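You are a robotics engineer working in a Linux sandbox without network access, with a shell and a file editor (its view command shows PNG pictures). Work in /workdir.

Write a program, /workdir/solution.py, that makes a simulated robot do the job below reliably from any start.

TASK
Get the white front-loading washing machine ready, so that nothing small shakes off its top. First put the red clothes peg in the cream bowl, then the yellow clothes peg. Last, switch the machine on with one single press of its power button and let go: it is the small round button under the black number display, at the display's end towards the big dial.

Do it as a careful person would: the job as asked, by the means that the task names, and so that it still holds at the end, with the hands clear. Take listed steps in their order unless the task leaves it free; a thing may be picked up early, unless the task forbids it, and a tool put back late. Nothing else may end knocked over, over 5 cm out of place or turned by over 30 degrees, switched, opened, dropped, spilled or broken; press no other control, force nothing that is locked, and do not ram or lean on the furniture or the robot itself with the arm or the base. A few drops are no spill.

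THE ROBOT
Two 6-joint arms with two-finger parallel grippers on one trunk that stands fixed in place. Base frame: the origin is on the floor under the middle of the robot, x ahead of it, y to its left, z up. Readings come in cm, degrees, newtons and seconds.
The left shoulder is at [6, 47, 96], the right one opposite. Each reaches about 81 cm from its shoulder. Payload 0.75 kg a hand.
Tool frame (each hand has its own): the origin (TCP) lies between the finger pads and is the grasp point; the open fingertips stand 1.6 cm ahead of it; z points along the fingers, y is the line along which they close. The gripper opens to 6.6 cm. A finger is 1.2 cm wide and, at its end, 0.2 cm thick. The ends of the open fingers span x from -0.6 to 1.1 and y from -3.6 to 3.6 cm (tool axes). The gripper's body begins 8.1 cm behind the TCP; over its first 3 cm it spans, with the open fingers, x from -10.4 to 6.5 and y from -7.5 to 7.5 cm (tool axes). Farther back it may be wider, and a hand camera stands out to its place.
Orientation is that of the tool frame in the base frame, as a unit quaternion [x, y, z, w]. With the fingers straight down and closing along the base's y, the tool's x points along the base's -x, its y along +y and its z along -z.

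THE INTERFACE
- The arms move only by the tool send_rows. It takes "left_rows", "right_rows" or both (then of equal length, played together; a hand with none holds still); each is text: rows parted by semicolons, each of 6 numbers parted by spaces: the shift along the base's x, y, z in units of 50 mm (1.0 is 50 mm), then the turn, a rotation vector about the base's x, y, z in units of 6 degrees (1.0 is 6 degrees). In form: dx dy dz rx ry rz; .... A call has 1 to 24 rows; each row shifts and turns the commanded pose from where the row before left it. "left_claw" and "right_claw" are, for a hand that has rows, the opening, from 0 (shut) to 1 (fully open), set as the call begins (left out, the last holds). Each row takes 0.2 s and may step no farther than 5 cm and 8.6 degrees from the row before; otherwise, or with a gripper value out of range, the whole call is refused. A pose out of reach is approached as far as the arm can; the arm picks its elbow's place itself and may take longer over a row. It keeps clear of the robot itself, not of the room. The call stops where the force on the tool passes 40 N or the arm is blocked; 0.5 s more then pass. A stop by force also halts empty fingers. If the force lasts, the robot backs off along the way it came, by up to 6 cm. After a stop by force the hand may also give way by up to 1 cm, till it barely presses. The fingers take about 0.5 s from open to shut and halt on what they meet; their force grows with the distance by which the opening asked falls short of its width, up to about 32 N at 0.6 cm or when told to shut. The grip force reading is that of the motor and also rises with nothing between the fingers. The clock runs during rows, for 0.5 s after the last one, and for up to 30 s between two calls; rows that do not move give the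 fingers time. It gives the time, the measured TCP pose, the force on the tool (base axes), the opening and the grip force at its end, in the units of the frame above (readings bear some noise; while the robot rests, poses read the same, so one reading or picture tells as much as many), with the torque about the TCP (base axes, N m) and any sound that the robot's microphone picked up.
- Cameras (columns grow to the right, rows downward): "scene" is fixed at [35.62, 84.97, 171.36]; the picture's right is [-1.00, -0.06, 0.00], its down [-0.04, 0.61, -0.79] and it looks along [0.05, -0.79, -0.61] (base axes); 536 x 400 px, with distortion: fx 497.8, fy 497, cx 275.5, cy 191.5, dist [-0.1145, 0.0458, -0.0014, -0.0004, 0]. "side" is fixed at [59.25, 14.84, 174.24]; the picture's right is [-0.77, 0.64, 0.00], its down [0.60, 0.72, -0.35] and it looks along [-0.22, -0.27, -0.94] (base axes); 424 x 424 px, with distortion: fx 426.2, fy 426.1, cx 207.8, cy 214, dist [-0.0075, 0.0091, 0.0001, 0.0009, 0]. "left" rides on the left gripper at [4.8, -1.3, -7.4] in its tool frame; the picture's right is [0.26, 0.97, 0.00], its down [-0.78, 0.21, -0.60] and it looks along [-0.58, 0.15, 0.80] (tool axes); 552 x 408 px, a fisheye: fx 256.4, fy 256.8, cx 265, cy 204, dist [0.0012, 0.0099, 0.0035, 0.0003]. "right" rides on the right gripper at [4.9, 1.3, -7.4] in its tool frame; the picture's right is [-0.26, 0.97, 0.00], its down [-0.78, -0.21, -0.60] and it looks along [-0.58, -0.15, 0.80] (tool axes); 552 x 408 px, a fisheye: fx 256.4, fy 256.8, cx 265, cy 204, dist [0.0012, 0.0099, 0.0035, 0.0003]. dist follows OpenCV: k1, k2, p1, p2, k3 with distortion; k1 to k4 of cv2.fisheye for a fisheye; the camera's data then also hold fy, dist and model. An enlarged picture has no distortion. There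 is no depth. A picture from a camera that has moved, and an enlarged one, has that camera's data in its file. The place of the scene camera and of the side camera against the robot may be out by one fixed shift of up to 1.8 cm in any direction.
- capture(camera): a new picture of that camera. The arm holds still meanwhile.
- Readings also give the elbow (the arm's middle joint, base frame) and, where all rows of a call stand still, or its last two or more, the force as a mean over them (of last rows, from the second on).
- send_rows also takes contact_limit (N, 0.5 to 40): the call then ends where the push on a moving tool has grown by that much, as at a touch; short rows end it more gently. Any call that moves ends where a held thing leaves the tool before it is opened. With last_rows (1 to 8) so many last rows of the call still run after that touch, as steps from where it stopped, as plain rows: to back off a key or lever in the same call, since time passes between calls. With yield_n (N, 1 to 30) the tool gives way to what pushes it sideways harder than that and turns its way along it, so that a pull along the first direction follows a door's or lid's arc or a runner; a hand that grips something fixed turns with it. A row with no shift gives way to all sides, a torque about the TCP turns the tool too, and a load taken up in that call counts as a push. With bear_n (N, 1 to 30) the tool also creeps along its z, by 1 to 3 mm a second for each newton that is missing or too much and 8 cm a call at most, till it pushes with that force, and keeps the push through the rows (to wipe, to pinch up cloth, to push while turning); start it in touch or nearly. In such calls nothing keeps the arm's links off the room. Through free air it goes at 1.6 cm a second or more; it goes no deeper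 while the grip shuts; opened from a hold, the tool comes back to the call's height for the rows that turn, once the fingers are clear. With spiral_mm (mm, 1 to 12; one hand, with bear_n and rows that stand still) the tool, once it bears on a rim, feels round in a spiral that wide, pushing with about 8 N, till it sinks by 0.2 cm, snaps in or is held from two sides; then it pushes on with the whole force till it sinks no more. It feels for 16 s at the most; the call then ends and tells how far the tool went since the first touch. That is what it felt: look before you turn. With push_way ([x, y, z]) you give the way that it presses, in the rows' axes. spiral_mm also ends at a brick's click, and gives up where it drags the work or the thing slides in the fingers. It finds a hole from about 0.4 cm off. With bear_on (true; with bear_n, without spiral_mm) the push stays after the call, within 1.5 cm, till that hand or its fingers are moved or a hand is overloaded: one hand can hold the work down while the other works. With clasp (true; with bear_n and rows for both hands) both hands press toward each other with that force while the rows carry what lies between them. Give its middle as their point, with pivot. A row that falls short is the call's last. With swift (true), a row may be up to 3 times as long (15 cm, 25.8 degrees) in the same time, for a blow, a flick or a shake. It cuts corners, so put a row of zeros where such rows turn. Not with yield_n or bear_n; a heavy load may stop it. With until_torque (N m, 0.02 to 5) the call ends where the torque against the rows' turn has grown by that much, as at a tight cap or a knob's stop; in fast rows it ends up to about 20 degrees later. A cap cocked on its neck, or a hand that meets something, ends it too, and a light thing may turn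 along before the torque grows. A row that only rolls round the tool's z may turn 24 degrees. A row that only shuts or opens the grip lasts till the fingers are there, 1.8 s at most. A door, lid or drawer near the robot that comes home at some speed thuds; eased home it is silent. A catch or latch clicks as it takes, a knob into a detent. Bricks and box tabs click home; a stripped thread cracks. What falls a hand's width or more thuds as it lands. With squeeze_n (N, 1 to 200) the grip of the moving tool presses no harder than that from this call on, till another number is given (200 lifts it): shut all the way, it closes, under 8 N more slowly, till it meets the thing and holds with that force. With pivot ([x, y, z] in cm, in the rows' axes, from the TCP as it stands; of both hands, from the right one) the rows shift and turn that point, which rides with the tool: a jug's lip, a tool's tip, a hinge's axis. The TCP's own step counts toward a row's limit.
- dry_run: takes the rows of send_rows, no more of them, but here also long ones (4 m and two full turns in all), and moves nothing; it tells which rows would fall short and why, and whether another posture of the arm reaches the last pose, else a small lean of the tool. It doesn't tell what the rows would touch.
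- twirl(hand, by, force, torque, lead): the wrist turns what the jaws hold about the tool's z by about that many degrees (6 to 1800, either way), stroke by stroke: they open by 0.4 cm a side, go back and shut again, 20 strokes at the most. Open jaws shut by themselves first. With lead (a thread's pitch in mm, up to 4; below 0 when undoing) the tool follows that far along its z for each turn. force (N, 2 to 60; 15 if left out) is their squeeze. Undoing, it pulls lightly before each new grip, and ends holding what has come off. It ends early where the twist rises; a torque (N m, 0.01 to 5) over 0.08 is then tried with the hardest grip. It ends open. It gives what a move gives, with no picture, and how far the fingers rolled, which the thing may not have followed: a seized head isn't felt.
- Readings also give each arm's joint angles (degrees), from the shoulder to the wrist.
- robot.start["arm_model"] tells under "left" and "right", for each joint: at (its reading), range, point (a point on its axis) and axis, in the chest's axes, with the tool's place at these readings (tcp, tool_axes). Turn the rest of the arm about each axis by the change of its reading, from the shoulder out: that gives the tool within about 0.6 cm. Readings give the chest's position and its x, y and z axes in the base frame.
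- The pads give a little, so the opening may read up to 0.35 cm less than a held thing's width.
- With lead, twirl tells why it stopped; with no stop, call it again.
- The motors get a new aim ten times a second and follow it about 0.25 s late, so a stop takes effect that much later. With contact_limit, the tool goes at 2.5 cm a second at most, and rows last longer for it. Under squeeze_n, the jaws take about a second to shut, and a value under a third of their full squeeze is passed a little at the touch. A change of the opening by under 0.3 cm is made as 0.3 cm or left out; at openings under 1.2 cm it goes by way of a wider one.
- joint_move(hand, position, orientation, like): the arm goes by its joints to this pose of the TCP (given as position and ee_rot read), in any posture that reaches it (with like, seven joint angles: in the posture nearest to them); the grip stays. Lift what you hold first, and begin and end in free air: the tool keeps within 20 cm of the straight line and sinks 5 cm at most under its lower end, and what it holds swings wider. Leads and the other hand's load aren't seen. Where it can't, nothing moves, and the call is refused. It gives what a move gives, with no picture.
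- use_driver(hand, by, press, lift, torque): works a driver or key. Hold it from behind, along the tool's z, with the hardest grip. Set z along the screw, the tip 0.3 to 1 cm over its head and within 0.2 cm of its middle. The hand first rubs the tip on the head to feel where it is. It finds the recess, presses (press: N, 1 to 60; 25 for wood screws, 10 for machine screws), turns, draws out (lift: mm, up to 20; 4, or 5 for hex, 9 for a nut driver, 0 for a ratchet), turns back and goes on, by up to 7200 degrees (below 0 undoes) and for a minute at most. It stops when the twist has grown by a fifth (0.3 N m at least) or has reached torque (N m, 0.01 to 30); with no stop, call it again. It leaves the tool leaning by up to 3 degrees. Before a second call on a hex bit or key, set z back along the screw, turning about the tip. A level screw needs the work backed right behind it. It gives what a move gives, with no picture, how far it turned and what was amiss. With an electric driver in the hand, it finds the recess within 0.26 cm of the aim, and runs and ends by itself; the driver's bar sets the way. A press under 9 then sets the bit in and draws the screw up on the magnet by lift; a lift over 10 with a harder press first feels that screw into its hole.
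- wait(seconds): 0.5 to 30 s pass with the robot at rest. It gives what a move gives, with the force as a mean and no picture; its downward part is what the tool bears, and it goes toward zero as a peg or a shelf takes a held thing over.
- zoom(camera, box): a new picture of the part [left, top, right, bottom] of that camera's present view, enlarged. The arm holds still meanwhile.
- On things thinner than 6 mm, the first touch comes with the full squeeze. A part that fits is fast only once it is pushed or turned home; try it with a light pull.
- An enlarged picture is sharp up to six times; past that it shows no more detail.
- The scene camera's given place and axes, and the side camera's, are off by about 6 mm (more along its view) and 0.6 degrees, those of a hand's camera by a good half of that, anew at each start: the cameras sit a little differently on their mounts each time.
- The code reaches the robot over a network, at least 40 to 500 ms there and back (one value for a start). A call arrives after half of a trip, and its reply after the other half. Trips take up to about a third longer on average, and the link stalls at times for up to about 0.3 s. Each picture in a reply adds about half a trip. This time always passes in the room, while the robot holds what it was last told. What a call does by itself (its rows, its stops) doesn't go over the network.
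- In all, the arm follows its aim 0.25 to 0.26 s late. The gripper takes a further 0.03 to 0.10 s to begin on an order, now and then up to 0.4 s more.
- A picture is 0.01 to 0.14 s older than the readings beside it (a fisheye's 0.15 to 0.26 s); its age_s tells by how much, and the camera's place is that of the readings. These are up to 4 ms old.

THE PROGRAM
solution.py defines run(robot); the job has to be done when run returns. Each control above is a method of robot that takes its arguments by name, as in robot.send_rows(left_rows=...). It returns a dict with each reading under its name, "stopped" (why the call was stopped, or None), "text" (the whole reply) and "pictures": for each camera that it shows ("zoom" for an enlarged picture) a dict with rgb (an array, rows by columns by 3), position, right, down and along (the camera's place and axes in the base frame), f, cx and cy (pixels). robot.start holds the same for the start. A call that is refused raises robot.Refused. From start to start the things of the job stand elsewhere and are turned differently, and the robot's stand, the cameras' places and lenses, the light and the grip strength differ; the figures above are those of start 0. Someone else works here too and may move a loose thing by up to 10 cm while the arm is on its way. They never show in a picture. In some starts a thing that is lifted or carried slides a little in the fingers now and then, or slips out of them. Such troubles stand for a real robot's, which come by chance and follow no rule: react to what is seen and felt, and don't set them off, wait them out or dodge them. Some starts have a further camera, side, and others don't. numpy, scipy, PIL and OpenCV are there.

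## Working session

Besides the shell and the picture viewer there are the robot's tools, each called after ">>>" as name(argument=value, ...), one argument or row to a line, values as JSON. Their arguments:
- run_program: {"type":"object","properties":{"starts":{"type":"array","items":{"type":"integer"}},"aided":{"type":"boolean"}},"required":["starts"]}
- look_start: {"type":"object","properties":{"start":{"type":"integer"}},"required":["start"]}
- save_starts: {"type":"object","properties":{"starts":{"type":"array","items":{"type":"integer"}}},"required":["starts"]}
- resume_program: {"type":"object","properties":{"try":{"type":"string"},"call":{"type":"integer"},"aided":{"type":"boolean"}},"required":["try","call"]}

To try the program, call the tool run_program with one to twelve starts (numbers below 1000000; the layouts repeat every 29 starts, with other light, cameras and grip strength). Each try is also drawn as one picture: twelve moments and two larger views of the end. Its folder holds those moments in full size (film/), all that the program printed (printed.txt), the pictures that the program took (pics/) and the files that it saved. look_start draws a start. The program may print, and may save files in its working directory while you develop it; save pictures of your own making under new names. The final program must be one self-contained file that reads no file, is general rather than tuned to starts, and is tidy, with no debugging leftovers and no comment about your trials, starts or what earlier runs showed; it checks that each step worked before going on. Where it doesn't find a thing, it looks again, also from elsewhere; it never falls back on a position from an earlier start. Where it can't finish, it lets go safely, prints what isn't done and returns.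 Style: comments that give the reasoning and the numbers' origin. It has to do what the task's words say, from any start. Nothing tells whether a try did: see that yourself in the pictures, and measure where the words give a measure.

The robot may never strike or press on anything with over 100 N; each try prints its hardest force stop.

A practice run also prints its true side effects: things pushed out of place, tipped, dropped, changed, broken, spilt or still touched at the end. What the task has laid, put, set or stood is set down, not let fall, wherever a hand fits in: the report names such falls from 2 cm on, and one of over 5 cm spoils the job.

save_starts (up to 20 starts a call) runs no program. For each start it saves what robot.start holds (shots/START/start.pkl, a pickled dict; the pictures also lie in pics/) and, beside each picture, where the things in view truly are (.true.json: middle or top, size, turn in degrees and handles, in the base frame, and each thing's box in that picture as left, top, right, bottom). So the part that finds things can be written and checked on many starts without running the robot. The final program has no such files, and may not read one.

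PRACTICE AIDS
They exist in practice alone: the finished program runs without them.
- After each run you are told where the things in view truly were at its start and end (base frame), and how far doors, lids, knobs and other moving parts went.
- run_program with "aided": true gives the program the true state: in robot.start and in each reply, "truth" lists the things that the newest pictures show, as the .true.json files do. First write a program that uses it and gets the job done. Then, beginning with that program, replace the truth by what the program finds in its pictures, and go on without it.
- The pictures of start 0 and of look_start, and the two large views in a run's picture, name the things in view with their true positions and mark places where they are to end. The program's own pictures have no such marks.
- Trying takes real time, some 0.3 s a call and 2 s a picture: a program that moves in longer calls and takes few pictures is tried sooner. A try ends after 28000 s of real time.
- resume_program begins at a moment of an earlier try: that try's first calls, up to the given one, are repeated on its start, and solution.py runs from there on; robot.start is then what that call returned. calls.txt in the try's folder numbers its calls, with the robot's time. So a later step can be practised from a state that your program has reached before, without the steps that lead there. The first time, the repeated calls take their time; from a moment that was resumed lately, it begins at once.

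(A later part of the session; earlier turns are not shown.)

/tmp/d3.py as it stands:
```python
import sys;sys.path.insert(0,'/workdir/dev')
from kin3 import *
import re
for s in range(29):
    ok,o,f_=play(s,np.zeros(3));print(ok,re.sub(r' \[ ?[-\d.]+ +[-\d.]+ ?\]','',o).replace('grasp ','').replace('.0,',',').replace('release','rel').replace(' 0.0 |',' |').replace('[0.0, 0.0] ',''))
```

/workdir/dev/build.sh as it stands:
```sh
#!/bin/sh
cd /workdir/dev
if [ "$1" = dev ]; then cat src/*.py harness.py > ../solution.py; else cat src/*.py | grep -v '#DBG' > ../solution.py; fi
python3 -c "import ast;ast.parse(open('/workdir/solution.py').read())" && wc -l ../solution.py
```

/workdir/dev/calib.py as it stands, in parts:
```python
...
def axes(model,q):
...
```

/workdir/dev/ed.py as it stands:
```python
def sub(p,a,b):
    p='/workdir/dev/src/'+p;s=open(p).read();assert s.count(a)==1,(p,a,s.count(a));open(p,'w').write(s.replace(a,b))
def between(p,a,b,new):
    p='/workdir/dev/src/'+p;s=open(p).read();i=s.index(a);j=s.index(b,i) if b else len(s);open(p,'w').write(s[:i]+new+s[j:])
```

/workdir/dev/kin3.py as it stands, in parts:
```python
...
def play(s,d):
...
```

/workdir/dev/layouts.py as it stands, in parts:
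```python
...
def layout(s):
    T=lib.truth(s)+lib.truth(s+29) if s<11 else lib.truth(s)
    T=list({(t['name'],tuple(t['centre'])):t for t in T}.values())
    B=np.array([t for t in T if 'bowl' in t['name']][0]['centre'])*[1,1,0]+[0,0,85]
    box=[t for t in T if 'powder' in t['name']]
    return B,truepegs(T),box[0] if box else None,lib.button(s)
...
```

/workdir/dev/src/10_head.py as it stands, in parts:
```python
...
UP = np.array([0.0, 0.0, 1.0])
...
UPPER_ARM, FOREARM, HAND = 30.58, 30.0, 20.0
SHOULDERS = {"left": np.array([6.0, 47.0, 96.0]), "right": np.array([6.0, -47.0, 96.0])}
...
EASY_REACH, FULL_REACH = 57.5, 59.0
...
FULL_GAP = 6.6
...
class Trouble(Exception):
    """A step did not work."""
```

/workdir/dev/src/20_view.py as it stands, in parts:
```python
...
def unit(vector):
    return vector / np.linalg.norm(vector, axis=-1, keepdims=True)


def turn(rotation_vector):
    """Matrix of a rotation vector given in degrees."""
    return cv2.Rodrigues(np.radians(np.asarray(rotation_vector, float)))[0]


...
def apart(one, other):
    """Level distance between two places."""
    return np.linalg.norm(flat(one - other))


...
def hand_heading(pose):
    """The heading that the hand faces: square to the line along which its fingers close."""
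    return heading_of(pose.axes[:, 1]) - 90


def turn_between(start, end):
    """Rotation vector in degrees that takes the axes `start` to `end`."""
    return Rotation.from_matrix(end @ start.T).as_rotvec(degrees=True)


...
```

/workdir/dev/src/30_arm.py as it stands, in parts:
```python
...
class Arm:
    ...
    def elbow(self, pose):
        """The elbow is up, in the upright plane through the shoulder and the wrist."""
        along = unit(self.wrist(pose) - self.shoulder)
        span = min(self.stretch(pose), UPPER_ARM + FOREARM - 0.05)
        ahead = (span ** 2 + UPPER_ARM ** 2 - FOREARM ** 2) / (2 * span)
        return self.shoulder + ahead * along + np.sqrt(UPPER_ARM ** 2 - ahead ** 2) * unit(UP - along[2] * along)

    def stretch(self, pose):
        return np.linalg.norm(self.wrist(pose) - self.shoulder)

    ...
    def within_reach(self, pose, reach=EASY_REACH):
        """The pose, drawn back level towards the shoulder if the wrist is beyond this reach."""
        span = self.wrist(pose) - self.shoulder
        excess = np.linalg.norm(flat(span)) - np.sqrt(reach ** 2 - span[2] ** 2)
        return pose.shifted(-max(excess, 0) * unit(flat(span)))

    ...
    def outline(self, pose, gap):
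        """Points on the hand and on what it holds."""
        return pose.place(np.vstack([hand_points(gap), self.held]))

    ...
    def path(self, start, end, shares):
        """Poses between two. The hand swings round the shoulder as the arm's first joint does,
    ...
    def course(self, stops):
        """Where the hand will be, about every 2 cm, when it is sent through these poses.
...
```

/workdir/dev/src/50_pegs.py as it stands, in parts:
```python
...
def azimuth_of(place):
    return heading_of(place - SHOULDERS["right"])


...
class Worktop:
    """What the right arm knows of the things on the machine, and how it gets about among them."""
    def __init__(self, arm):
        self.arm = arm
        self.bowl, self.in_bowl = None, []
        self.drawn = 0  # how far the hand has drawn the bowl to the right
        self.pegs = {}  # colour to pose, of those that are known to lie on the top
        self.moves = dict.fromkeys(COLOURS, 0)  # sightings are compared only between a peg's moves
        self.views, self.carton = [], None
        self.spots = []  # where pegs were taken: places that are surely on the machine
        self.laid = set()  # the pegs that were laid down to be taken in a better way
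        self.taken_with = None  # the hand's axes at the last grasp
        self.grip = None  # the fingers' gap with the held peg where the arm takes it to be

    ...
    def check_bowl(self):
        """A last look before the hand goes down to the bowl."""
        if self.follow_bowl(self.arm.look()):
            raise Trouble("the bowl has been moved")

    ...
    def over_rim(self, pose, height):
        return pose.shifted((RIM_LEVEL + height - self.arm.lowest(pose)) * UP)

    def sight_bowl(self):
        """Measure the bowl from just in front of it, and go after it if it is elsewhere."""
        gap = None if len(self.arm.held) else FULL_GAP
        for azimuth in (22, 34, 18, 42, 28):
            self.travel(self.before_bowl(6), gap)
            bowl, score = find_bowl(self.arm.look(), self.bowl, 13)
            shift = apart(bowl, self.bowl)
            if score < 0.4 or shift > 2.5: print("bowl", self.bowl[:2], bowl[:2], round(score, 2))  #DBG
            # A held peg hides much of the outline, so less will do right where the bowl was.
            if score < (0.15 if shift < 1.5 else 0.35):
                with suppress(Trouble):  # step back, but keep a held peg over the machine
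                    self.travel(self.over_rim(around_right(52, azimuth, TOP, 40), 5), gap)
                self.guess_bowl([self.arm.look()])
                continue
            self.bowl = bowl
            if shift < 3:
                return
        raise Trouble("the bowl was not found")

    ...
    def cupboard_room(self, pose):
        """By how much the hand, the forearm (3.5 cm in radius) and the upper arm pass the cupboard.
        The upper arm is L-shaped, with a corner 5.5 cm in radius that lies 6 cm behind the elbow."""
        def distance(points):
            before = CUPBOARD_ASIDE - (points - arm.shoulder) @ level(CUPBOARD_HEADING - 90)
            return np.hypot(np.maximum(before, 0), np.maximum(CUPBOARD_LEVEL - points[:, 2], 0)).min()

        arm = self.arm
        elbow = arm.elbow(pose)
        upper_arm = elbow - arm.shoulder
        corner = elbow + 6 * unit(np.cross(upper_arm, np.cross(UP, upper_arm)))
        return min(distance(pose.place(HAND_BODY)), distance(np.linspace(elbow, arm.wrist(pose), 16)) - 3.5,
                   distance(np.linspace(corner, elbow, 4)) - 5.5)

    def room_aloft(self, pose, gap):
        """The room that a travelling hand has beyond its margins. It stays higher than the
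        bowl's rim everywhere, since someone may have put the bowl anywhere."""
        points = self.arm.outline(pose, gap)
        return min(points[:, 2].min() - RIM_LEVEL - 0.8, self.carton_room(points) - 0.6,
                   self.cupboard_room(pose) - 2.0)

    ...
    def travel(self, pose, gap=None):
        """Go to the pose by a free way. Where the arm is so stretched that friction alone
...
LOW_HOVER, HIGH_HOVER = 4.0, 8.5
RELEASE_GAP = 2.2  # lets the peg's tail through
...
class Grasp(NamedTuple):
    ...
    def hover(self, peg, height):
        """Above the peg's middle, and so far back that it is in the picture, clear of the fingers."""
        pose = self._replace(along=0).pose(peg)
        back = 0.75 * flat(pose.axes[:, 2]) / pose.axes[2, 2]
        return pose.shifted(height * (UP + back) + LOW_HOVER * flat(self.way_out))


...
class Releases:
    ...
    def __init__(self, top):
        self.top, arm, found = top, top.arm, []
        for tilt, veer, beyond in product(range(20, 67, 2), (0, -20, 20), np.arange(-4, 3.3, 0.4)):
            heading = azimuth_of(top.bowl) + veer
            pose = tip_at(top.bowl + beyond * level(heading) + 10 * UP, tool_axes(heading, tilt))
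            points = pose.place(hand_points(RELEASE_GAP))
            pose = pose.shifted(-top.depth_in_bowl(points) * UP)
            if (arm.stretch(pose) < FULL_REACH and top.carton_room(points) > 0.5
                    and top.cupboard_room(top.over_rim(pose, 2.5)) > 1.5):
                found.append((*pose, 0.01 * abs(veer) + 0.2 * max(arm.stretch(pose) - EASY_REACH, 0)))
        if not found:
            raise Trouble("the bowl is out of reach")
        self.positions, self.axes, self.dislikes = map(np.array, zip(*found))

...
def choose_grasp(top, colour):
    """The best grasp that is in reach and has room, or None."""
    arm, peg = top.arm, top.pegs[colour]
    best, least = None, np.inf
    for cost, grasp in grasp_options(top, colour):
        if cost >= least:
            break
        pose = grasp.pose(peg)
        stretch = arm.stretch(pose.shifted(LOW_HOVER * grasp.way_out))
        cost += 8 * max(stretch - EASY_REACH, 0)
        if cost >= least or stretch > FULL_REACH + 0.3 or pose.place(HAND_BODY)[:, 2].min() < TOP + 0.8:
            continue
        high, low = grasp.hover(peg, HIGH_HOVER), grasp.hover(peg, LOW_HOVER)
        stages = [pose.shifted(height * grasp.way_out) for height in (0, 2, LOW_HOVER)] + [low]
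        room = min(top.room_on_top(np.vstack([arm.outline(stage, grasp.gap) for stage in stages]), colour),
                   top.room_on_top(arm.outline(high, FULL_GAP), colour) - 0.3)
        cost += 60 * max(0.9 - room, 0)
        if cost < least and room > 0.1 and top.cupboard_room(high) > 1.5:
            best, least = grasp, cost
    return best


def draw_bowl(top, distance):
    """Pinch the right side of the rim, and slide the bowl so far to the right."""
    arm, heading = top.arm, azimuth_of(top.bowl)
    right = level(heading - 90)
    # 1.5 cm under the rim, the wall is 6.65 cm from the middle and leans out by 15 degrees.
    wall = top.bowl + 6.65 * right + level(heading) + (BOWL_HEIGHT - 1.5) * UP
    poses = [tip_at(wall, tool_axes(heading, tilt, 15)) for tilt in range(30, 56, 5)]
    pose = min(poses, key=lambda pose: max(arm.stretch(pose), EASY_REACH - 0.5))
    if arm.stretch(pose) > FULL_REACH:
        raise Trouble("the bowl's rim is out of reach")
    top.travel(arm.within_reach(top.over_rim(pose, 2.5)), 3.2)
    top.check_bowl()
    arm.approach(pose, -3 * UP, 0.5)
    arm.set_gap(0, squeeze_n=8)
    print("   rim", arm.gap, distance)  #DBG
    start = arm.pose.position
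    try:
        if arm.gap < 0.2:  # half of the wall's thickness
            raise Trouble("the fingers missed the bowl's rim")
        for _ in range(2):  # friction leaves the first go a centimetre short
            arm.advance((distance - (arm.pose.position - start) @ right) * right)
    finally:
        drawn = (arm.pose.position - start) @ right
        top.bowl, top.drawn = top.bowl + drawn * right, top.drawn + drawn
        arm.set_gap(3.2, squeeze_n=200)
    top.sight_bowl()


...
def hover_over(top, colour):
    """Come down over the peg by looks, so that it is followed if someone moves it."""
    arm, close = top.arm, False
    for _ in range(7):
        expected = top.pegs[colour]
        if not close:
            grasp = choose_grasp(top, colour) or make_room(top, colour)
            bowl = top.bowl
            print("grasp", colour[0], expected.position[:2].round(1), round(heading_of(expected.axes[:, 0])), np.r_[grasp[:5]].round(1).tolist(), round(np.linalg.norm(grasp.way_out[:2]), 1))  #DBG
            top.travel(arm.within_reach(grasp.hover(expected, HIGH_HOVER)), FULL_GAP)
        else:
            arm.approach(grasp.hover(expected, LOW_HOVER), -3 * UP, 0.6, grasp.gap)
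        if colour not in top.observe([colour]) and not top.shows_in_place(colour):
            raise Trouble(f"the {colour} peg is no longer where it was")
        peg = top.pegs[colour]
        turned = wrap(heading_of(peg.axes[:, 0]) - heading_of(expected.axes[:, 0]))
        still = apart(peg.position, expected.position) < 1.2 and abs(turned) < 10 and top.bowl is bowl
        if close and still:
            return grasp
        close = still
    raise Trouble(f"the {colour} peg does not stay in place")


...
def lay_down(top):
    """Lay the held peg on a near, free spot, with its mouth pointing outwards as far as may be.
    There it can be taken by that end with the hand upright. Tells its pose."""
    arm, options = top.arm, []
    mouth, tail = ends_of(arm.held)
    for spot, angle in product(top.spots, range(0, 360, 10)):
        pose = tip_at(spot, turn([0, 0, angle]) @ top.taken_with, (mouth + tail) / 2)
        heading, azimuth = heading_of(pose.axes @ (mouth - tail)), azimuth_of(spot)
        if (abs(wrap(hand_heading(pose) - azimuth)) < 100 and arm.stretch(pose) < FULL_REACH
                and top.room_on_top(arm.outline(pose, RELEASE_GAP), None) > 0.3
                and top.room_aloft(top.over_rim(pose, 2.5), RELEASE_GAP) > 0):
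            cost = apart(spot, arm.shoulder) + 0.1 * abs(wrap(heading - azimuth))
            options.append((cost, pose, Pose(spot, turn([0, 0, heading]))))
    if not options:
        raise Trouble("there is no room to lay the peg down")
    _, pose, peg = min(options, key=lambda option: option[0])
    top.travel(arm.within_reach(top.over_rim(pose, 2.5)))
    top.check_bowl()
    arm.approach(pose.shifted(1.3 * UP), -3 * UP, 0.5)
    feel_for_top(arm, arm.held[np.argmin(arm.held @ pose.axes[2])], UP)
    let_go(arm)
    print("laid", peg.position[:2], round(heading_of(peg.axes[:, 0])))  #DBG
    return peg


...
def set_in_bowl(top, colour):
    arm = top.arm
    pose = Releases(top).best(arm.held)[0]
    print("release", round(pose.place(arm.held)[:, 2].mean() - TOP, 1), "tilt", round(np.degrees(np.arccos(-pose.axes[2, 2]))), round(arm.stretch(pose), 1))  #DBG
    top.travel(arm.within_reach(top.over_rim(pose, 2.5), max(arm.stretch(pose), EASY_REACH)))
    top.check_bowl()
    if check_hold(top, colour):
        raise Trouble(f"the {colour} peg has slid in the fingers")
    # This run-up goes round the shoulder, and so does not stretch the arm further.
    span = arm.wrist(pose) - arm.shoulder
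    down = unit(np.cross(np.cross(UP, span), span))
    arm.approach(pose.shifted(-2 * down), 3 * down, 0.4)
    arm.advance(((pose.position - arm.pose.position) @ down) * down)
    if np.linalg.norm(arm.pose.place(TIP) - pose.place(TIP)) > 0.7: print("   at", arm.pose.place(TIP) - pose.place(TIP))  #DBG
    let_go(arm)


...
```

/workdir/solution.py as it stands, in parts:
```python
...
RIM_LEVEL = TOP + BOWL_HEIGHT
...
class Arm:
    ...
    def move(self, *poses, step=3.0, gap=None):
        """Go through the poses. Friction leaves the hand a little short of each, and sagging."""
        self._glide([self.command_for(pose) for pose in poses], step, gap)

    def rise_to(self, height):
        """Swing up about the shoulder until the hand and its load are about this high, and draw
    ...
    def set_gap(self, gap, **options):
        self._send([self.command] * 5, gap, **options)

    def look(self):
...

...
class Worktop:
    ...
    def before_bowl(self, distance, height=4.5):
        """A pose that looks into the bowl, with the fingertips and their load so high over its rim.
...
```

```bash
cd /workdir/dev; python3 - <<'E'
from ed import *
sub('50_pegs.py','''        elbow = arm.elbow(pose)
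        upper_arm = elbow - arm.shoulder
        corner = elbow + 6 * unit(np.cross(upper_arm, np.cross(UP, upper_arm)))
''','''        elbow = arm.elbow(pose)
        across = unit(np.cross(UP, elbow - arm.shoulder))
        corner = arm.shoulder + 30 / UPPER_ARM * turn(-11.3 * across) @ (elbow - arm.shoulder)
''')
sub('50_pegs.py','''The upper arm is L-shaped, with a corner 5.5 cm in radius that lies 6 cm behind the elbow."""''','''The upper arm is an L of 30 and 6 cm, whose short leg is 5.5 cm in radius."""''')
E
cat > /tmp/d1.py <<'E'
import sys;sys.path.insert(0,'/workdir/dev')
from kin3 import *
w0=S.Worktop.free_way
def w(self,pose,gap):
    try:return w0(self,pose,gap)
    except S.Trouble:
        a=self.arm;g=max(gap or 0,a.gap)
        def rep(p):
            pts=a.outline(p,g)
            return f'R{S.apart(p.position,a.shoulder):.0f} az{S.azimuth_of(p.position):.0f} z{p.position[2]:.1f} tilt{np.degrees(np.arccos(-p.axes[2,2])):.0f} head{S.hand_heading(p):.0f} rim{pts[:,2].min()-S.RIM_LEVEL:.1f} cup{self.cupboard_room(p):.1f} st{a.stretch(p):.1f} elb{a.elbow(p)[2]:.1f}'
        print('  from',rep(a.pose));print('  to  ',rep(pose))
        for p in list(a.course([pose]))[::3]:print('     ',rep(p))
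        raise
S.Worktop.free_way=w
for s,d in [(15,(0,0)),(1,(-5,-5.1)),(23,(-.9,-5.2)),(26,(.7,-7.8)),(26,(3.4,-8.8)),(23,(-.1,-8)),(21,(-8,3.8))]:
    print(play(s,np.array([*d,0.]))[1],26-(S.SHOULDERS['right']-layout(s)[3])@lib.U)
E
python3 /tmp/d1.py 2>&1 | cut -c1-260 | awk '!seen[$0]++' | head -70
```

```text
  from R68 az24 z97.8 tilt42 head24 rim4.2 cup4.4 st56.9 elb114.3
  to   R52 az24 z95.5 tilt50 head-240 rim2.5 cup0.7 st57.5 elb111.5
      R66 az24 z94.3 tilt43 head35 rim0.8 cup3.7 st54.4 elb115.5
      R61 az24 z94.3 tilt46 head67 rim1.0 cup1.2 st52.9 elb116.6
      R56 az24 z95.2 tilt48 head-261 rim2.1 cup0.3 st55.3 elb114.4
15 [0.0, 0.0] R75 grasp r [ 56.2 -24.6] -127 [0.5, 180.0, 10.0, 0.0, 3.8] 0.0 | laid [ 56.2 -24.6] -57 | grasp r [ 56.2 -24.6] -57 [2.4, 0.0, 20.0, 0.0, 3.8] 0.0 | release 3.4 tilt 58 58.8 | grasp y [60.9 -8.7] 160 [0.5, 190.0, 50.0, 0.0, 4.1] 0.0 | !! there i
  from R64 az13 z94.9 tilt42 head-20 rim1.2 cup3.7 st55.0 elb115.2
  to   R69 az10 z96.0 tilt38 head10 rim2.5 cup1.2 st58.6 elb111.4
      R65 az13 z95.3 tilt41 head-14 rim1.6 cup3.1 st55.3 elb115.1
      R68 az11 z95.6 tilt39 head4 rim2.1 cup1.3 st57.4 elb113.0
1 [-5.0, -5.1] R70 grasp r [ 58.4 -29.8] 135 [0.5, 180.0, 30.0, 0.0, 3.8] 0.0 | release 2.5 tilt 38 58.6 | !! there is no free way for  @set_in_bowl/travel/w 21.969491347236676
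23 [-0.9, -5.2] R68 grasp r [ 48.8 -27.3] 166 [0.5, 180.0, 30.0, 0.0, 3.8] 0.0 | release 2.1 tilt 34 58.2 | grasp y [58.3 -9.9] 39 [0.5, 0.0, 30.0, 0.0, 3.8] 0.0 | release 2.4 tilt 32 58.5 16.87832252269354
26 [0.7, -7.8] R69 grasp r [ 47.4 -24.4] 150 [0.5, 180.0, 30.0, 0.0, 3.8] 0.0 | release 2.1 tilt 34 58.7 | grasp y [59.3 -4.5] 176 [0.5, 180.0, 50.0, 0.0, 3.8] 0.0 | release 3.0 tilt 38 57.5 16.87832252269354
26 [3.4, -8.8] R71 grasp r [ 47.4 -24.4] 150 [0.5, 180.0, 30.0, 0.0, 3.8] 0.0 | release 3.1 tilt 46 58.5 | grasp y [59.3 -4.5] 176 [0.5, 180.0, 50.0, 0.0, 3.8] 0.0 | release 3.3 tilt 42 59.0 16.87832252269354
  from R63 az15 z95.0 tilt42 head-18 rim1.3 cup4.0 st53.9 elb116.4
  to   R67 az12 z95.8 tilt34 head12 rim2.5 cup1.2 st58.3 elb112.1
      R64 az14 z95.5 tilt40 head-12 rim1.8 cup3.3 st54.4 elb116.2
      R66 az12 z95.5 tilt36 head6 rim2.1 cup1.5 st57.0 elb113.9
23 [-0.1, -8.0] R69 grasp r [ 48.8 -27.3] 166 [0.5, 180.0, 30.0, 0.0, 3.8] 0.0 | release 2.1 tilt 34 58.3 | !! there is no free way for  @set_in_bowl/travel/w 16.87832252269354
21 [-8.0, 3.8] R61 grasp r [ 51.6 -28.3] 106 [0.5, 180.0, 15.0, 0.0, 3.8] 0.0 | release 1.7 tilt 20 55.0 | rim 1.0 6 | grasp y [58.3 -3.1] 6 [0.5, -5.0, 50.0, 0.0, 4.0] 0.0 | release 2.9 tilt 40 49.6 | rim 1.0 -5.999999999999998 16.87832252269354
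```

```bash
cd /workdir/dev; python3 - <<'E'
from ed import *
sub('50_pegs.py','whose short leg is 5.5 cm in radius','whose short leg is 4.5 cm in radius')
sub('50_pegs.py','4)) - 5.5)','4)) - 4.5)')
sub('50_pegs.py','''    def sight_bowl(self):''','''    def above(self, pose):
        """Where the hand stops before it goes down to this pose. The arm is no more stretched there."""
        return self.arm.within_reach(self.over_rim(pose, 2.5), max(self.arm.stretch(pose), EASY_REACH))

    def sight_bowl(self):''')
sub('50_pegs.py','top.cupboard_room(top.over_rim(pose, 2.5)) > 1.5','top.cupboard_room(top.above(pose)) > 1.5')
sub('50_pegs.py','top.travel(arm.within_reach(top.over_rim(pose, 2.5)), 3.2)','top.travel(top.above(pose), 3.2)')
sub('50_pegs.py','top.travel(arm.within_reach(top.over_rim(pose, 2.5), max(arm.stretch(pose), EASY_REACH)))','top.travel(top.above(pose))')
sub('50_pegs.py','top.room_aloft(top.over_rim(pose, 2.5), RELEASE_GAP) > 0)','top.room_aloft(top.above(pose), RELEASE_GAP) > 0)')
sub('50_pegs.py','''    if not options:
        raise Trouble("there is no room to lay the peg down")
    _, pose, peg = min(options, key=lambda option: option[0])
    top.travel(arm.within_reach(top.over_rim(pose, 2.5)))
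    top.check_bowl()
''','''    for _, pose, peg in sorted(options, key=lambda option: option[0]):
        with suppress(Trouble):
            top.travel(top.above(pose))
            break
    else:
        raise Trouble("there is no room to lay the peg down")
    top.check_bowl()
''')
sub('50_pegs.py','''            top.travel(arm.within_reach(grasp.hover(expected, HIGH_HOVER)), FULL_GAP)
''','''            high = arm.within_reach(grasp.hover(expected, HIGH_HOVER))
            try:
                top.travel(high, FULL_GAP)
            except Trouble:
                top.barred.append(high.axes)
                raise
''')
sub('50_pegs.py','''        cost += 8 * max(stretch - EASY_REACH, 0)
''','''        cost += 8 * max(stretch - EASY_REACH, 0)
        cost += 30 * sum(np.linalg.norm(turn_between(axes, pose.axes)) < 25 for axes in top.barred)
''')
sub('50_pegs.py','''        self.laid = set()''','''        self.barred = []  # the hand's axes of grasps that the arm could not get to
        self.laid = set()''')
sub('50_pegs.py','''        high, low = grasp.hover(peg, HIGH_HOVER), grasp.hover(peg, LOW_HOVER)
''','''        high, low = arm.within_reach(grasp.hover(peg, HIGH_HOVER)), grasp.hover(peg, LOW_HOVER)
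''')
E
python3 /tmp/d3.py > /tmp/k1.txt 2>&1 & python3 kin3.py 6 80 > /tmp/k2.txt 2>&1; wait; grep -v ^True /tmp/k1.txt | cut -c1-230; grep laid /tmp/k1.txt| cut -c1-250;  cut -c1-330 /tmp/k2.txt
```

```text
True 1 [0, 0.0] R76 r 135 [0.5, 180, 30, 0, 3.8] | laid 105 | r 105 [2.4, 0, 15, 0, 3.8] | rel 3.9 tilt 64 58.6 | y 42 [0.5, 0, 40, 0, 3.8] | laid 22 | y 22 [2.4, -5, 30, 0, 4.0] | rel 4.4 tilt 64 58.6
True 15 [0, 0.0] R75 r -127 [0.5, 180, 10, 0, 3.8] | laid -57 | r -57 [2.4, 0, 20, 0, 3.8] | rel 3.4 tilt 58 58.8 | y 160 [0.5, 190, 50, 0, 4.1] | laid -60 | y -60 [1.5, 0, 30, 0, 3.8] | rel 4.1 tilt 58 58.8
True 17 [0, 0.0] R75 r -107 [0.5, 180, 30, 0, 3.8] | laid -57 | r -57 [2.4, 0, 20, 0, 3.8] | rel 3.5 tilt 60 58.7 | y 76 [2.4, -5, 35, 0, 4.0] | rel 4.1 tilt 60 58.7
0 of 80 laid/drawn [19.  2.]
```

```bash
cd /workdir/dev; ./build.sh dev; cat >> ../solution.py <<'E'
_sb=Worktop.sight_bowl;_done=set()
def _sight(self):
    a=self.arm;k=len(self.in_bowl)
    if len(a.held) and k not in _done:
        _done.add(k);a.rise_to(RIM_LEVEL+2)
        share=[(0.5,1.0),(1.0,0.4),(0.8,0.8),(0.1,0.7)][int(a.robot.start['right_position'][0]*100)%4][k]
        a.move(a.path(a.pose,self.before_bowl(6),[share])[0]);a.set_gap(2.4);a.set_gap(0)
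        a.look();print('HOOK',share,[t['centre'] for t in a.robot.truth if t['name'] in('clothes peg','crumb bowl')])
    _sb(self)
Worktop.sight_bowl=_sight
E
```

```text
1450 ../solution.py
```

>>> run_program(
  starts=[1,7,13,15,22],
  aided=true,
)

```text
start 1: the program ran to its end; ended at 299 s after 189 calls; force stops 0; side effects: peg was dropped, not set down; clothes peg was let fall 6 cm into its place; picture: runs/027_start1/film.png
truly, at the start (base frame, cm): clothes peg middle [58.6, -29.4, 85.5], turned 135.0 degrees; crumb bowl middle [79.6, -29.3, 88.2], turned -51.0 degrees; clothes peg middle [66.5, -16.8, 85.5], turned 42.0 degrees; washing machine power button middle [42.7, -4.5, 76.0], slid to -0.0 (shut 0.0, open 0.2); right laundry drawer middle [54.4, -43.1, 129.6], slid to 0.0 (shut 0.0, open 21.8); clothes peg jaw middle [57.9, -29.8, 85.5], turned to -0.0 degrees (shut 0.0, open 14.0); washing machine start button middle [35.3, -11.9, 76.0], slid to -0.0 (shut 0.0, open 0.2); washing machine program dial middle [53.1, 7.0, 77.6], turned to 0.0 degrees (shut 0.0, open 315.0); clothes peg jaw middle [66.1, -16.1, 85.5], turned to -0.0 degrees (shut 0.0, open 14.0)
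truly, at the end (base frame, cm): clothes peg middle [80.0, -29.2, 85.6], turned 14.0 degrees; crumb bowl middle [80.0, -29.2, 88.2], turned -52.0 degrees; clothes peg middle [76.2, -15.7, 85.5], turned -92.0 degrees; washing machine power button middle [42.7, -4.5, 76.0], slid to -0.0 (shut 0.0, open 0.2); washing machine start button middle [35.3, -11.9, 76.0], slid to -0.0 (shut 0.0, open 0.2); right laundry drawer middle [54.4, -43.1, 129.6], slid to 0.0 (shut 0.0, open 21.8); clothes peg jaw middle [80.2, -29.1, 86.4], turned to -0.0 degrees (shut 0.0, open 14.0); clothes peg jaw middle [77.0, -15.9, 85.5], turned to -0.0 degrees (shut 0.0, open 14.0); washing machine program dial middle [53.1, 7.0, 77.6], turned to 0.0 degrees (shut 0.0, open 315.0)
truly, parts that move: washing machine power button slides from 0 (shut) to 2 (open) mm: -0 at the start, -0 to -0 on the way, -0 at the end; right laundry drawer slides from 0 (shut) to 218 (open) mm: 0 at the start, 0 to 0 on the way, 0 at the end; clothes peg jaw turns from 0 (shut) to 14 (open) degrees: -0 at the start, -0 to -0 on the way, -0 at the end; washing machine start button slides from 0 (shut) to 2 (open) mm: -0 at the start, -0 to -0 on the way, -0 at the end; washing machine program dial turns from 0 (shut) to 315 (open) degrees: 0 at the start, 0 to 0 on the way, 0 at the end; clothes peg jaw turns from 0 (shut) to 14 (open) degrees: -0 at the start, -0 to -0 on the way, -0 at the end; clothes peg jaw turns from 0 (shut) to 14 (open) degrees: -0 at the start, -0 to -0 on the way, -0 at the end; clothes peg jaw turns from 0 (shut) to 14 (open) degrees: -0 at the start, -0 to -0 on the way, -0 at the end
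grasp r [ 58.2 -30.1] 135 [1.5, -20.0, 0.0, 0.0, 4.4] 0.0
   shut 0.93 True [0.06 0.14 0.05]
HOOK 0.8 [[69.5, -30.3, 85.2], [79.6, -29.3, 88.2], [66.5, -16.8, 85.5]]
Trying again, since the red peg slipped out.
in r 0.0 
in r 0.0 
grasp r [ 69.7 -30.9] 38 [1.5, -20.0, 30.0, 0.0, 4.4] 0.2
   shut 0.93 True [0.23 0.16 0.2 ]
laid [ 58.   -30.17] -4
grasp r [ 58.  -30.2] -4 [2.4, 0.0, 20.0, 0.0, 3.8] 0.0
   shut 0.96 True [ 0.06 -0.53  0.09]
release 4.2 tilt 64 58.8
in r 3.0 
grasp y [ 66.3 -16.9] 42 [0.5, 0.0, 40.0, 0.0, 3.8] 0.0
   shut 1.08 True [ 0.25 -0.31  0.08]
HOOK 0.8 [[80.0, -29.2, 85.6], [80.0, -29.2, 88.2], [76.2, -15.7, 85.5]]
Trying again, since the yellow peg slipped out.
in y 0.0 [0.23 0.27 0.28]
in y 0.0 [0.25 0.27 0.29]
Trying again, since the yellow peg can't be reached.
in y 0.0 [0.23 0.27 0.28]
in y 0.0 [0.24 0.27 0.28]
Trying again, since the yellow peg can't be reached.
in y 0.0 [0.23 0.27 0.28]
in y 0.0 [0.24 0.27 0.28]
Trying again, since the yellow peg can't be reached.
in y 0.0 [0.23 0.27 0.28]
in y 0.0 [0.24 0.27 0.28]
Trying again, since the yellow peg can't be reached.
in y 0.0 [0.23 0.27 0.28]
in y 0.0 [0.24 0.27 0.28]
Trying again, since the yellow peg can't be reached.
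in y 0.0 [0.24 0.27 0.28]
in y 0.0 [0.25 0.27 0.29]
Trying again, since the yellow peg can't be reached.
in y 0.0 [0.24 0.27 0.28]
in y 0.0 [0.24 0.27 0.28]
Stopped, since the yellow peg can't be reached. Not done: the yellow peg is not in the bowl; the machine is not on.
calls 189 views 73

start 7: the program ran to its end; ended at 214 s after 141 calls; force stops 0; side effects: peg was dropped, not set down; clothes peg was let fall 9 cm into its place; picture: runs/027_start7/film.png
truly, at the start (base frame, cm): clothes peg middle [52.3, -28.8, 85.5], turned -57.0 degrees; crumb bowl middle [66.7, -22.7, 88.2], turned 44.0 degrees; clothes peg middle [56.4, -15.9, 85.5], turned -124.0 degrees; washing machine power button middle [39.2, -1.0, 76.0], slid to -0.0 (shut 0.0, open 0.2); right laundry drawer middle [50.8, -39.5, 129.6], slid to 0.0 (shut 0.0, open 21.8); washing machine start button middle [31.7, -8.4, 76.0], slid to -0.0 (shut 0.0, open 0.2); washing machine program dial middle [49.5, 10.6, 77.6], turned to 0.0 degrees (shut 0.0, open 315.0); clothes peg jaw middle [53.0, -28.4, 85.5], turned to -0.0 degrees (shut 0.0, open 14.0); clothes peg jaw middle [57.0, -16.5, 85.5], turned to -0.0 degrees (shut 0.0, open 14.0)
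truly, at the end (base frame, cm): clothes peg middle [66.6, -22.4, 85.9], turned 21.0 degrees; crumb bowl middle [66.7, -22.7, 88.2], turned 44.0 degrees; clothes peg middle [67.9, -22.8, 86.6], turned -162.0 degrees; washing machine power button middle [39.2, -1.0, 76.0], slid to -0.0 (shut 0.0, open 0.2); washing machine start button middle [31.7, -8.4, 76.0], slid to -0.0 (shut 0.0, open 0.2); clothes peg jaw middle [67.0, -23.1, 85.9], turned to -0.0 degrees (shut 0.0, open 14.0); clothes peg jaw middle [67.7, -23.0, 87.4], turned to -0.0 degrees (shut 0.0, open 14.0); washing machine program dial middle [49.5, 10.6, 77.6], turned to 0.0 degrees (shut 0.0, open 315.0); right laundry drawer middle [50.8, -39.5, 129.6], slid to 0.0 (shut 0.0, open 21.8)
truly, parts that move: washing machine power button slides from 0 (shut) to 2 (open) mm: -0 at the start, -0 to 2 on the way, -0 at the end; right laundry drawer slides from 0 (shut) to 218 (open) mm: 0 at the start, 0 to 0 on the way, 0 at the end; washing machine start button slides from 0 (shut) to 2 (open) mm: -0 at the start, -0 to -0 on the way, -0 at the end; washing machine program dial turns from 0 (shut) to 315 (open) degrees: 0 at the start, 0 to 0 on the way, 0 at the end; clothes peg jaw turns from 0 (shut) to 14 (open) degrees: -0 at the start, -0 to -0 on the way, -0 at the end; clothes peg jaw turns from 0 (shut) to 14 (open) degrees: -0 at the start, -0 to -0 on the way, -0 at the end; clothes peg jaw turns from 0 (shut) to 14 (open) degrees: -0 at the start, -0 to -0 on the way, -0 at the end; clothes peg jaw turns from 0 (shut) to 14 (open) degrees: -0 at the start, -0 to -0 on the way, -0 at the end
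grasp r [ 53.  -29.4] -59 [0.5, 0.0, 30.0, 0.0, 3.8] 0.0
   shut 1.09 True [-0.07 -0.09 -0.12]
HOOK 0.5 [[52.0, -23.7, 85.5], [66.7, -22.7, 88.2], [56.4, -15.9, 85.5]]
Trying again, since the red peg slipped out.
in r 0.0 
in r 0.0 
grasp r [ 52.1 -25.1] -26 [0.5, 0.0, 30.0, 0.0, 3.8] 0.0
   shut 1.09 True [ 0.07  0.04 -0.05]
release 1.6 tilt 28 57.1
in r 7.7 
grasp y [ 57.2 -17.3] -125 [0.5, 180.0, 20.0, 0.0, 3.8] 0.0
   shut 1.14 True [ 0.07 -0.14  0.08]
HOOK 1.0 [[66.6, -22.4, 85.9], [66.7, -22.7, 88.2], [67.9, -22.8, 86.6]]
Trying again, since the yellow peg slipped out.
in y 4.8 [0.29 0.31 0.45]
  CALL 136 None click
   pressed 1 0.11 [-0.72 -0.01 -0.2 ]
lit 0.5
Both pegs are in the bowl, and the machine is on.
calls 141 views 50

start 13: the program ran to its end; ended at 376 s after 234 calls; force stops 0; side effects: clothes peg was let fall 3 cm into its place; clothes peg was let fall 3 cm into its place; picture: runs/027_start13/film.png
truly, at the start (base frame, cm): clothes peg middle [50.0, -20.1, 85.5], turned 38.0 degrees; crumb bowl middle [68.9, -15.6, 88.2], turned 153.0 degrees; clothes peg middle [60.3, -2.1, 85.5], turned 42.0 degrees; washing machine power button middle [39.2, -1.0, 76.0], slid to -0.0 (shut 0.0, open 0.2); clothes peg jaw middle [49.6, -19.4, 85.5], turned to -0.0 degrees (shut 0.0, open 14.0); right laundry drawer middle [50.8, -39.5, 129.6], slid to 0.0 (shut 0.0, open 21.8); washing machine start button middle [31.7, -8.4, 76.0], slid to -0.0 (shut 0.0, open 0.2); washing machine program dial middle [49.5, 10.6, 77.6], turned to 0.0 degrees (shut 0.0, open 315.0); clothes peg jaw middle [59.9, -1.4, 85.5], turned to -0.0 degrees (shut 0.0, open 14.0)
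truly, at the end (base frame, cm): clothes peg middle [72.4, -8.9, 85.9], turned 38.0 degrees; crumb bowl middle [72.7, -9.2, 88.2], turned 150.0 degrees; clothes peg middle [72.8, -9.8, 86.9], turned -27.0 degrees; washing machine power button middle [39.2, -1.0, 76.0], slid to -0.0 (shut 0.0, open 0.2); washing machine start button middle [31.7, -8.4, 76.0], slid to -0.0 (shut 0.0, open 0.2); right laundry drawer middle [50.8, -39.5, 129.6], slid to 0.0 (shut 0.0, open 21.8); washing machine program dial middle [49.5, 10.6, 77.6], turned to 0.0 degrees (shut 0.0, open 315.0); clothes peg jaw middle [72.6, -10.6, 86.9], turned to -0.0 degrees (shut 0.0, open 14.0); clothes peg jaw middle [73.0, -9.4, 85.9], turned to -0.0 degrees (shut 0.0, open 14.0)
truly, parts that move: washing machine power button slides from 0 (shut) to 2 (open) mm: -0 at the start, -0 to 0.9 on the way, -0 at the end; clothes peg jaw turns from 0 (shut) to 14 (open) degrees: -0 at the start, -0 to -0 on the way, -0 at the end; right laundry drawer slides from 0 (shut) to 218 (open) mm: 0 at the start, 0 to 0 on the way, 0 at the end; washing machine start button slides from 0 (shut) to 2 (open) mm: -0 at the start, -0 to -0 on the way, -0 at the end; washing machine program dial turns from 0 (shut) to 315 (open) degrees: 0 at the start, 0 to 0 on the way, 0 at the end; clothes peg jaw turns from 0 (shut) to 14 (open) degrees: -0 at the start, -0 to -0 on the way, -0 at the end; washing machine soap drawer slides from 0 (shut) to 200 (open) mm: 0 at the start, 0 to 0 on the way, 0 at the end; clothes peg jaw turns from 0 (shut) to 14 (open) degrees: -0 at the start, -0 to -0 on the way, -0 at the end
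bowl [ 69.29 -15.  ] [72.24 -9.55] 0.64
grasp r [ 49.9 -19.8] 38 [2.4, 0.0, 10.0, 0.0, 3.8] 0.0
   shut 0.85 True [ 0.54 -0.75  0.09]
  CALL 44 None thud
HOOK 1.0 [[62.3, -12.5, 85.5], [71.9, -9.2, 88.2], [60.3, -2.1, 85.5]]
Trying again, since the red peg slipped out.
in r 0.0 
in r 0.0 
grasp r [ 62.5 -13. ] 12 [0.5, 0.0, 35.0, 0.0, 3.8] 0.1
   shut 1.07 True [ 0.2  -0.21  0.08]
laid [ 49.94 -19.92] 32
grasp r [ 49.9 -19.9] 32 [2.4, 0.0, 10.0, 0.0, 3.8] 0.0
   shut 0.81 True [ 0.46 -0.72  0.05]
release 4.1 tilt 66 58.9
in r 2.7 
grasp y [60.2 -1.9] 42 [0.5, 0.0, 45.0, 0.0, 3.8] 0.0
   shut 1.04 True [ 0.23 -0.28  0.1 ]
HOOK 0.4 [[71.8, -8.6, 85.9], [72.3, -9.1, 88.2], [63.1, -9.9, 85.5]]
bowl [72.84 -9.35] [72.59 -9.45] 0.37
Trying again, since the yellow peg slipped out.
in y 0.2 [0.22 0.26 0.3 ]
in y 0.0 [0.24 0.28 0.29]
grasp y [ 63.7 -10.2] 44 [0.5, -5.0, 50.0, 0.0, 4.0] 0.4
   shut 1.04 True [ 0.39 -0.06  0.11]
laid [ 49.71 -20.05] 29
grasp y [ 49.7 -20.1] 29 [2.4, 0.0, 20.0, 0.0, 3.8] 0.0
   shut 0.85 True [ 0.08 -0.29  0.02]
release 4.7 tilt 66 58.7
in y 8.8 [0.22 0.3  0.49]
  CALL 229 None click
   pressed 1 0.02 [-0.59 -0.04 -0.24]
lit 0.46
Both pegs are in the bowl, and the machine is on.
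calls 234 views 71

start 15: the program ran to its end; ended at 301 s after 188 calls; force stops 1, the hardest at 40 N; side effects: peg was dropped, not set down; clothes peg was let fall 2 cm into its place; clothes peg was let fall 8 cm into its place; picture: runs/027_start15/film.png
truly, at the start (base frame, cm): clothes peg middle [55.8, -24.4, 85.5], turned -127.0 degrees; crumb bowl middle [74.1, -16.5, 88.2], turned 72.0 degrees; clothes peg middle [60.9, -8.2, 85.5], turned 160.0 degrees; washing machine power button middle [39.2, -1.0, 76.0], slid to -0.0 (shut 0.0, open 0.2); washing machine start button middle [31.7, -8.4, 76.0], slid to -0.0 (shut 0.0, open 0.2); washing machine program dial middle [49.5, 10.6, 77.6], turned to 0.0 degrees (shut 0.0, open 315.0); right laundry drawer middle [50.8, -39.5, 129.6], slid to 0.0 (shut 0.0, open 21.8); clothes peg jaw middle [60.5, -9.0, 85.5], turned to -0.0 degrees (shut 0.0, open 14.0); clothes peg jaw middle [56.3, -25.1, 85.5], turned to -0.0 degrees (shut 0.0, open 14.0)
truly, at the end (base frame, cm): clothes peg middle [74.4, -16.8, 85.9], turned 23.0 degrees; crumb bowl middle [74.1, -16.5, 88.2], turned 72.0 degrees; clothes peg middle [73.8, -16.0, 85.6], turned 19.0 degrees; washing machine power button middle [39.2, -1.0, 76.0], slid to -0.0 (shut 0.0, open 0.2); washing machine start button middle [31.7, -8.4, 76.0], slid to -0.0 (shut 0.0, open 0.2); washing machine program dial middle [49.5, 10.6, 77.6], turned to 0.0 degrees (shut 0.0, open 315.0); right laundry drawer middle [50.8, -39.5, 129.6], slid to 0.0 (shut 0.0, open 21.8); clothes peg jaw middle [73.9, -15.9, 86.4], turned to -0.0 degrees (shut 0.0, open 14.0); clothes peg jaw middle [74.8, -17.5, 85.9], turned to -0.0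 degrees (shut 0.0, open 14.0)
truly, parts that move: washing machine power button slides from 0 (shut) to 2 (open) mm: -0 at the start, -0 to 2 on the way, -0 at the end; washing machine start button slides from 0 (shut) to 2 (open) mm: -0 at the start, -0 to -0 on the way, -0 at the end; washing machine program dial turns from 0 (shut) to 315 (open) degrees: 0 at the start, 0 to 0 on the way, 0 at the end; right laundry drawer slides from 0 (shut) to 218 (open) mm: 0 at the start, 0 to 0 on the way, 0 at the end; clothes peg jaw turns from 0 (shut) to 14 (open) degrees: -0 at the start, -0 to -0 on the way, -0 at the end; clothes peg jaw turns from 0 (shut) to 14 (open) degrees: -0 at the start, -0 to -0 on the way, -0 at the end; washing machine soap drawer slides from 0 (shut) to 200 (open) mm: 0 at the start, 0 to 0 on the way, 0 at the end; clothes peg jaw turns from 0 (shut) to 14 (open) degrees: 1.8 at the start, 1.8 to 1.8 on the way, 1.8 at the end
grasp r [ 55.2 -23.8] -127 [0.5, 180.0, 45.0, 0.0, 3.8] 0.0
   shut 1.14 True [ 0.33 -0.12  0.11]
HOOK 0.8 [[54.0, -16.5, 85.5], [74.1, -16.5, 88.2], [60.9, -8.2, 85.5]]
Trying again, since the red peg slipped out.
in r 0.0 
in r 0.0 
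grasp r [ 52.6 -15.1] -147 [0.5, 180.0, 45.0, 0.0, 3.8] 0.0
   shut 1.15 True [ 0.13 -0.05  0.07]
laid [ 55.13 -23.76] -57
grasp r [ 55.1 -23.8] -57 [1.5, 0.0, 15.0, 0.0, 3.8] 0.0
  CALL 90 stopped in row 13 (right hand): the force on the tool passed its limit None
Trying again, since the right arm was stopped (stopped in row 13 (right hand): the force on the tool passed its limit at 40 N (the readings are from after the stop); the commanded pose is now the measured one).
in r 0.0 
in r 0.0 
grasp r [ 55.2 -23.7] -56 [1.5, 0.0, 40.0, 0.0, 3.8] 0.0
   shut 0.93 True [-0.09 -0.23  0.09]
release 4.3 tilt 58 58.6
in r 6.8 
grasp y [59.7 -7.4] 161 [0.5, 190.0, 50.0, 0.0, 4.1] 0.0
   shut 1.12 True [-0.05  0.14  0.16]
HOOK 0.8 [[74.4, -16.8, 85.9], [74.1, -16.5, 88.2], [73.8, -16.0, 85.6]]
Trying again, since the yellow peg slipped out.
in y 6.8 [0.25 0.28 0.54]
  CALL 183 None click
   pressed 1 0.12 [-0.68  0.13 -0.37]
lit 0.37
Both pegs are in the bowl, and the machine is on.
calls 188 views 62

start 22: the program ran to its end; ended at 260 s after 167 calls; force stops 0; side effects: none; picture: runs/027_start22/film.png
truly, at the start (base frame, cm): clothes peg middle [53.0, -17.4, 85.5], turned 41.0 degrees; crumb bowl middle [69.7, -9.1, 88.2], turned -70.0 degrees; clothes peg middle [58.6, 2.4, 85.5], turned -26.0 degrees; washing machine power button middle [39.2, -1.0, 76.0], slid to -0.0 (shut 0.0, open 0.2); clothes peg jaw middle [52.6, -16.7, 85.5], turned to -0.0 degrees (shut 0.0, open 14.0); washing machine start button middle [31.7, -8.4, 76.0], slid to -0.0 (shut 0.0, open 0.2); right laundry drawer middle [50.8, -39.5, 129.6], slid to 0.0 (shut 0.0, open 21.8); clothes peg jaw middle [59.1, 3.1, 85.5], turned to -0.0 degrees (shut 0.0, open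 14.0); washing machine program dial middle [49.5, 10.6, 77.6], turned to 0.0 degrees (shut 0.0, open 315.0)
truly, at the end (base frame, cm): clothes peg middle [69.4, -8.3, 85.9], turned 29.0 degrees; crumb bowl middle [69.7, -9.1, 88.2], turned -70.0 degrees; clothes peg middle [70.4, -9.7, 86.1], turned -144.0 degrees; washing machine power button middle [39.2, -1.0, 76.0], slid to -0.0 (shut 0.0, open 0.2); washing machine start button middle [31.7, -8.4, 76.0], slid to -0.0 (shut 0.0, open 0.2); washing machine program dial middle [49.5, 10.6, 77.6], turned to 0.0 degrees (shut 0.0, open 315.0); right laundry drawer middle [50.8, -39.5, 129.6], slid to 0.0 (shut 0.0, open 21.8); clothes peg jaw middle [70.8, -10.4, 86.2], turned to -0.0 degrees (shut 0.0, open 14.0); clothes peg jaw middle [69.9, -8.9, 86.0], turned to -0.0 degrees (shut 0.0, open 14.0)
truly, parts that move: washing machine power button slides from 0 (shut) to 2 (open) mm: -0 at the start, -0 to 0.8 on the way, -0 at the end; clothes peg jaw turns from 0 (shut) to 14 (open) degrees: -0 at the start, -0 to -0 on the way, -0 at the end; washing machine start button slides from 0 (shut) to 2 (open) mm: -0 at the start, -0 to -0 on the way, -0 at the end; right laundry drawer slides from 0 (shut) to 218 (open) mm: 0 at the start, 0 to 0 on the way, 0 at the end; clothes peg jaw turns from 0 (shut) to 14 (open) degrees: -0 at the start, -0 to -0 on the way, -0 at the end; washing machine program dial turns from 0 (shut) to 315 (open) degrees: 0 at the start, 0 to 0 on the way, 0 at the end; washing machine soap drawer slides from 0 (shut) to 200 (open) mm: 0 at the start, 0 to 0 on the way, 0 at the end; clothes peg jaw turns from 0 (shut) to 14 (open) degrees: -0 at the start, -0 to -0 on the way,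 -0 at the end
grasp r [ 52.4 -17. ] 41 [1.5, 0.0, 15.0, 0.0, 3.8] 0.0
   shut 0.94 True [ 0.38 -0.42 -0.04]
  CALL 40 None thud
HOOK 0.1 [[53.7, -13.7, 85.5], [69.7, -9.1, 88.2], [58.6, 2.4, 85.5]]
Trying again, since the red peg slipped out.
in r 0.0 
in r 0.0 
grasp r [ 53.3 -14. ] -25 [1.5, 0.0, 20.0, 0.0, 3.8] 0.0
   shut 0.94 True [ 0.08 -0.19  0.  ]
release 3.7 tilt 56 58.6
in r 5.9 
grasp y [58.7  3. ] -26 [0.5, 50.0, 50.0, 0.0, 5.3] 0.0
   shut 1.07 True [0.02 0.01 0.  ]
HOOK 0.7 [[69.5, -8.2, 85.9], [69.7, -9.1, 88.2], [58.1, -11.5, 85.2]]
Trying again, since the yellow peg slipped out.
in y 0.0 [0.28 0.31 0.32]
in y 0.0 [0.27 0.3  0.31]
grasp y [ 57.8 -11.4] -129 [0.5, 180.0, 45.0, 0.0, 3.8] 0.0
   shut 0.94 True [ 0.17 -0.21 -0.08]
release 4.4 tilt 54 58.9
in y 5.3 [0.28 0.31 0.48]
  CALL 162 None click
   pressed 1 0.01 [-1.25 -0.04 -0.36]
lit 0.46
Both pegs are in the bowl, and the machine is on.
calls 167 views 55
```

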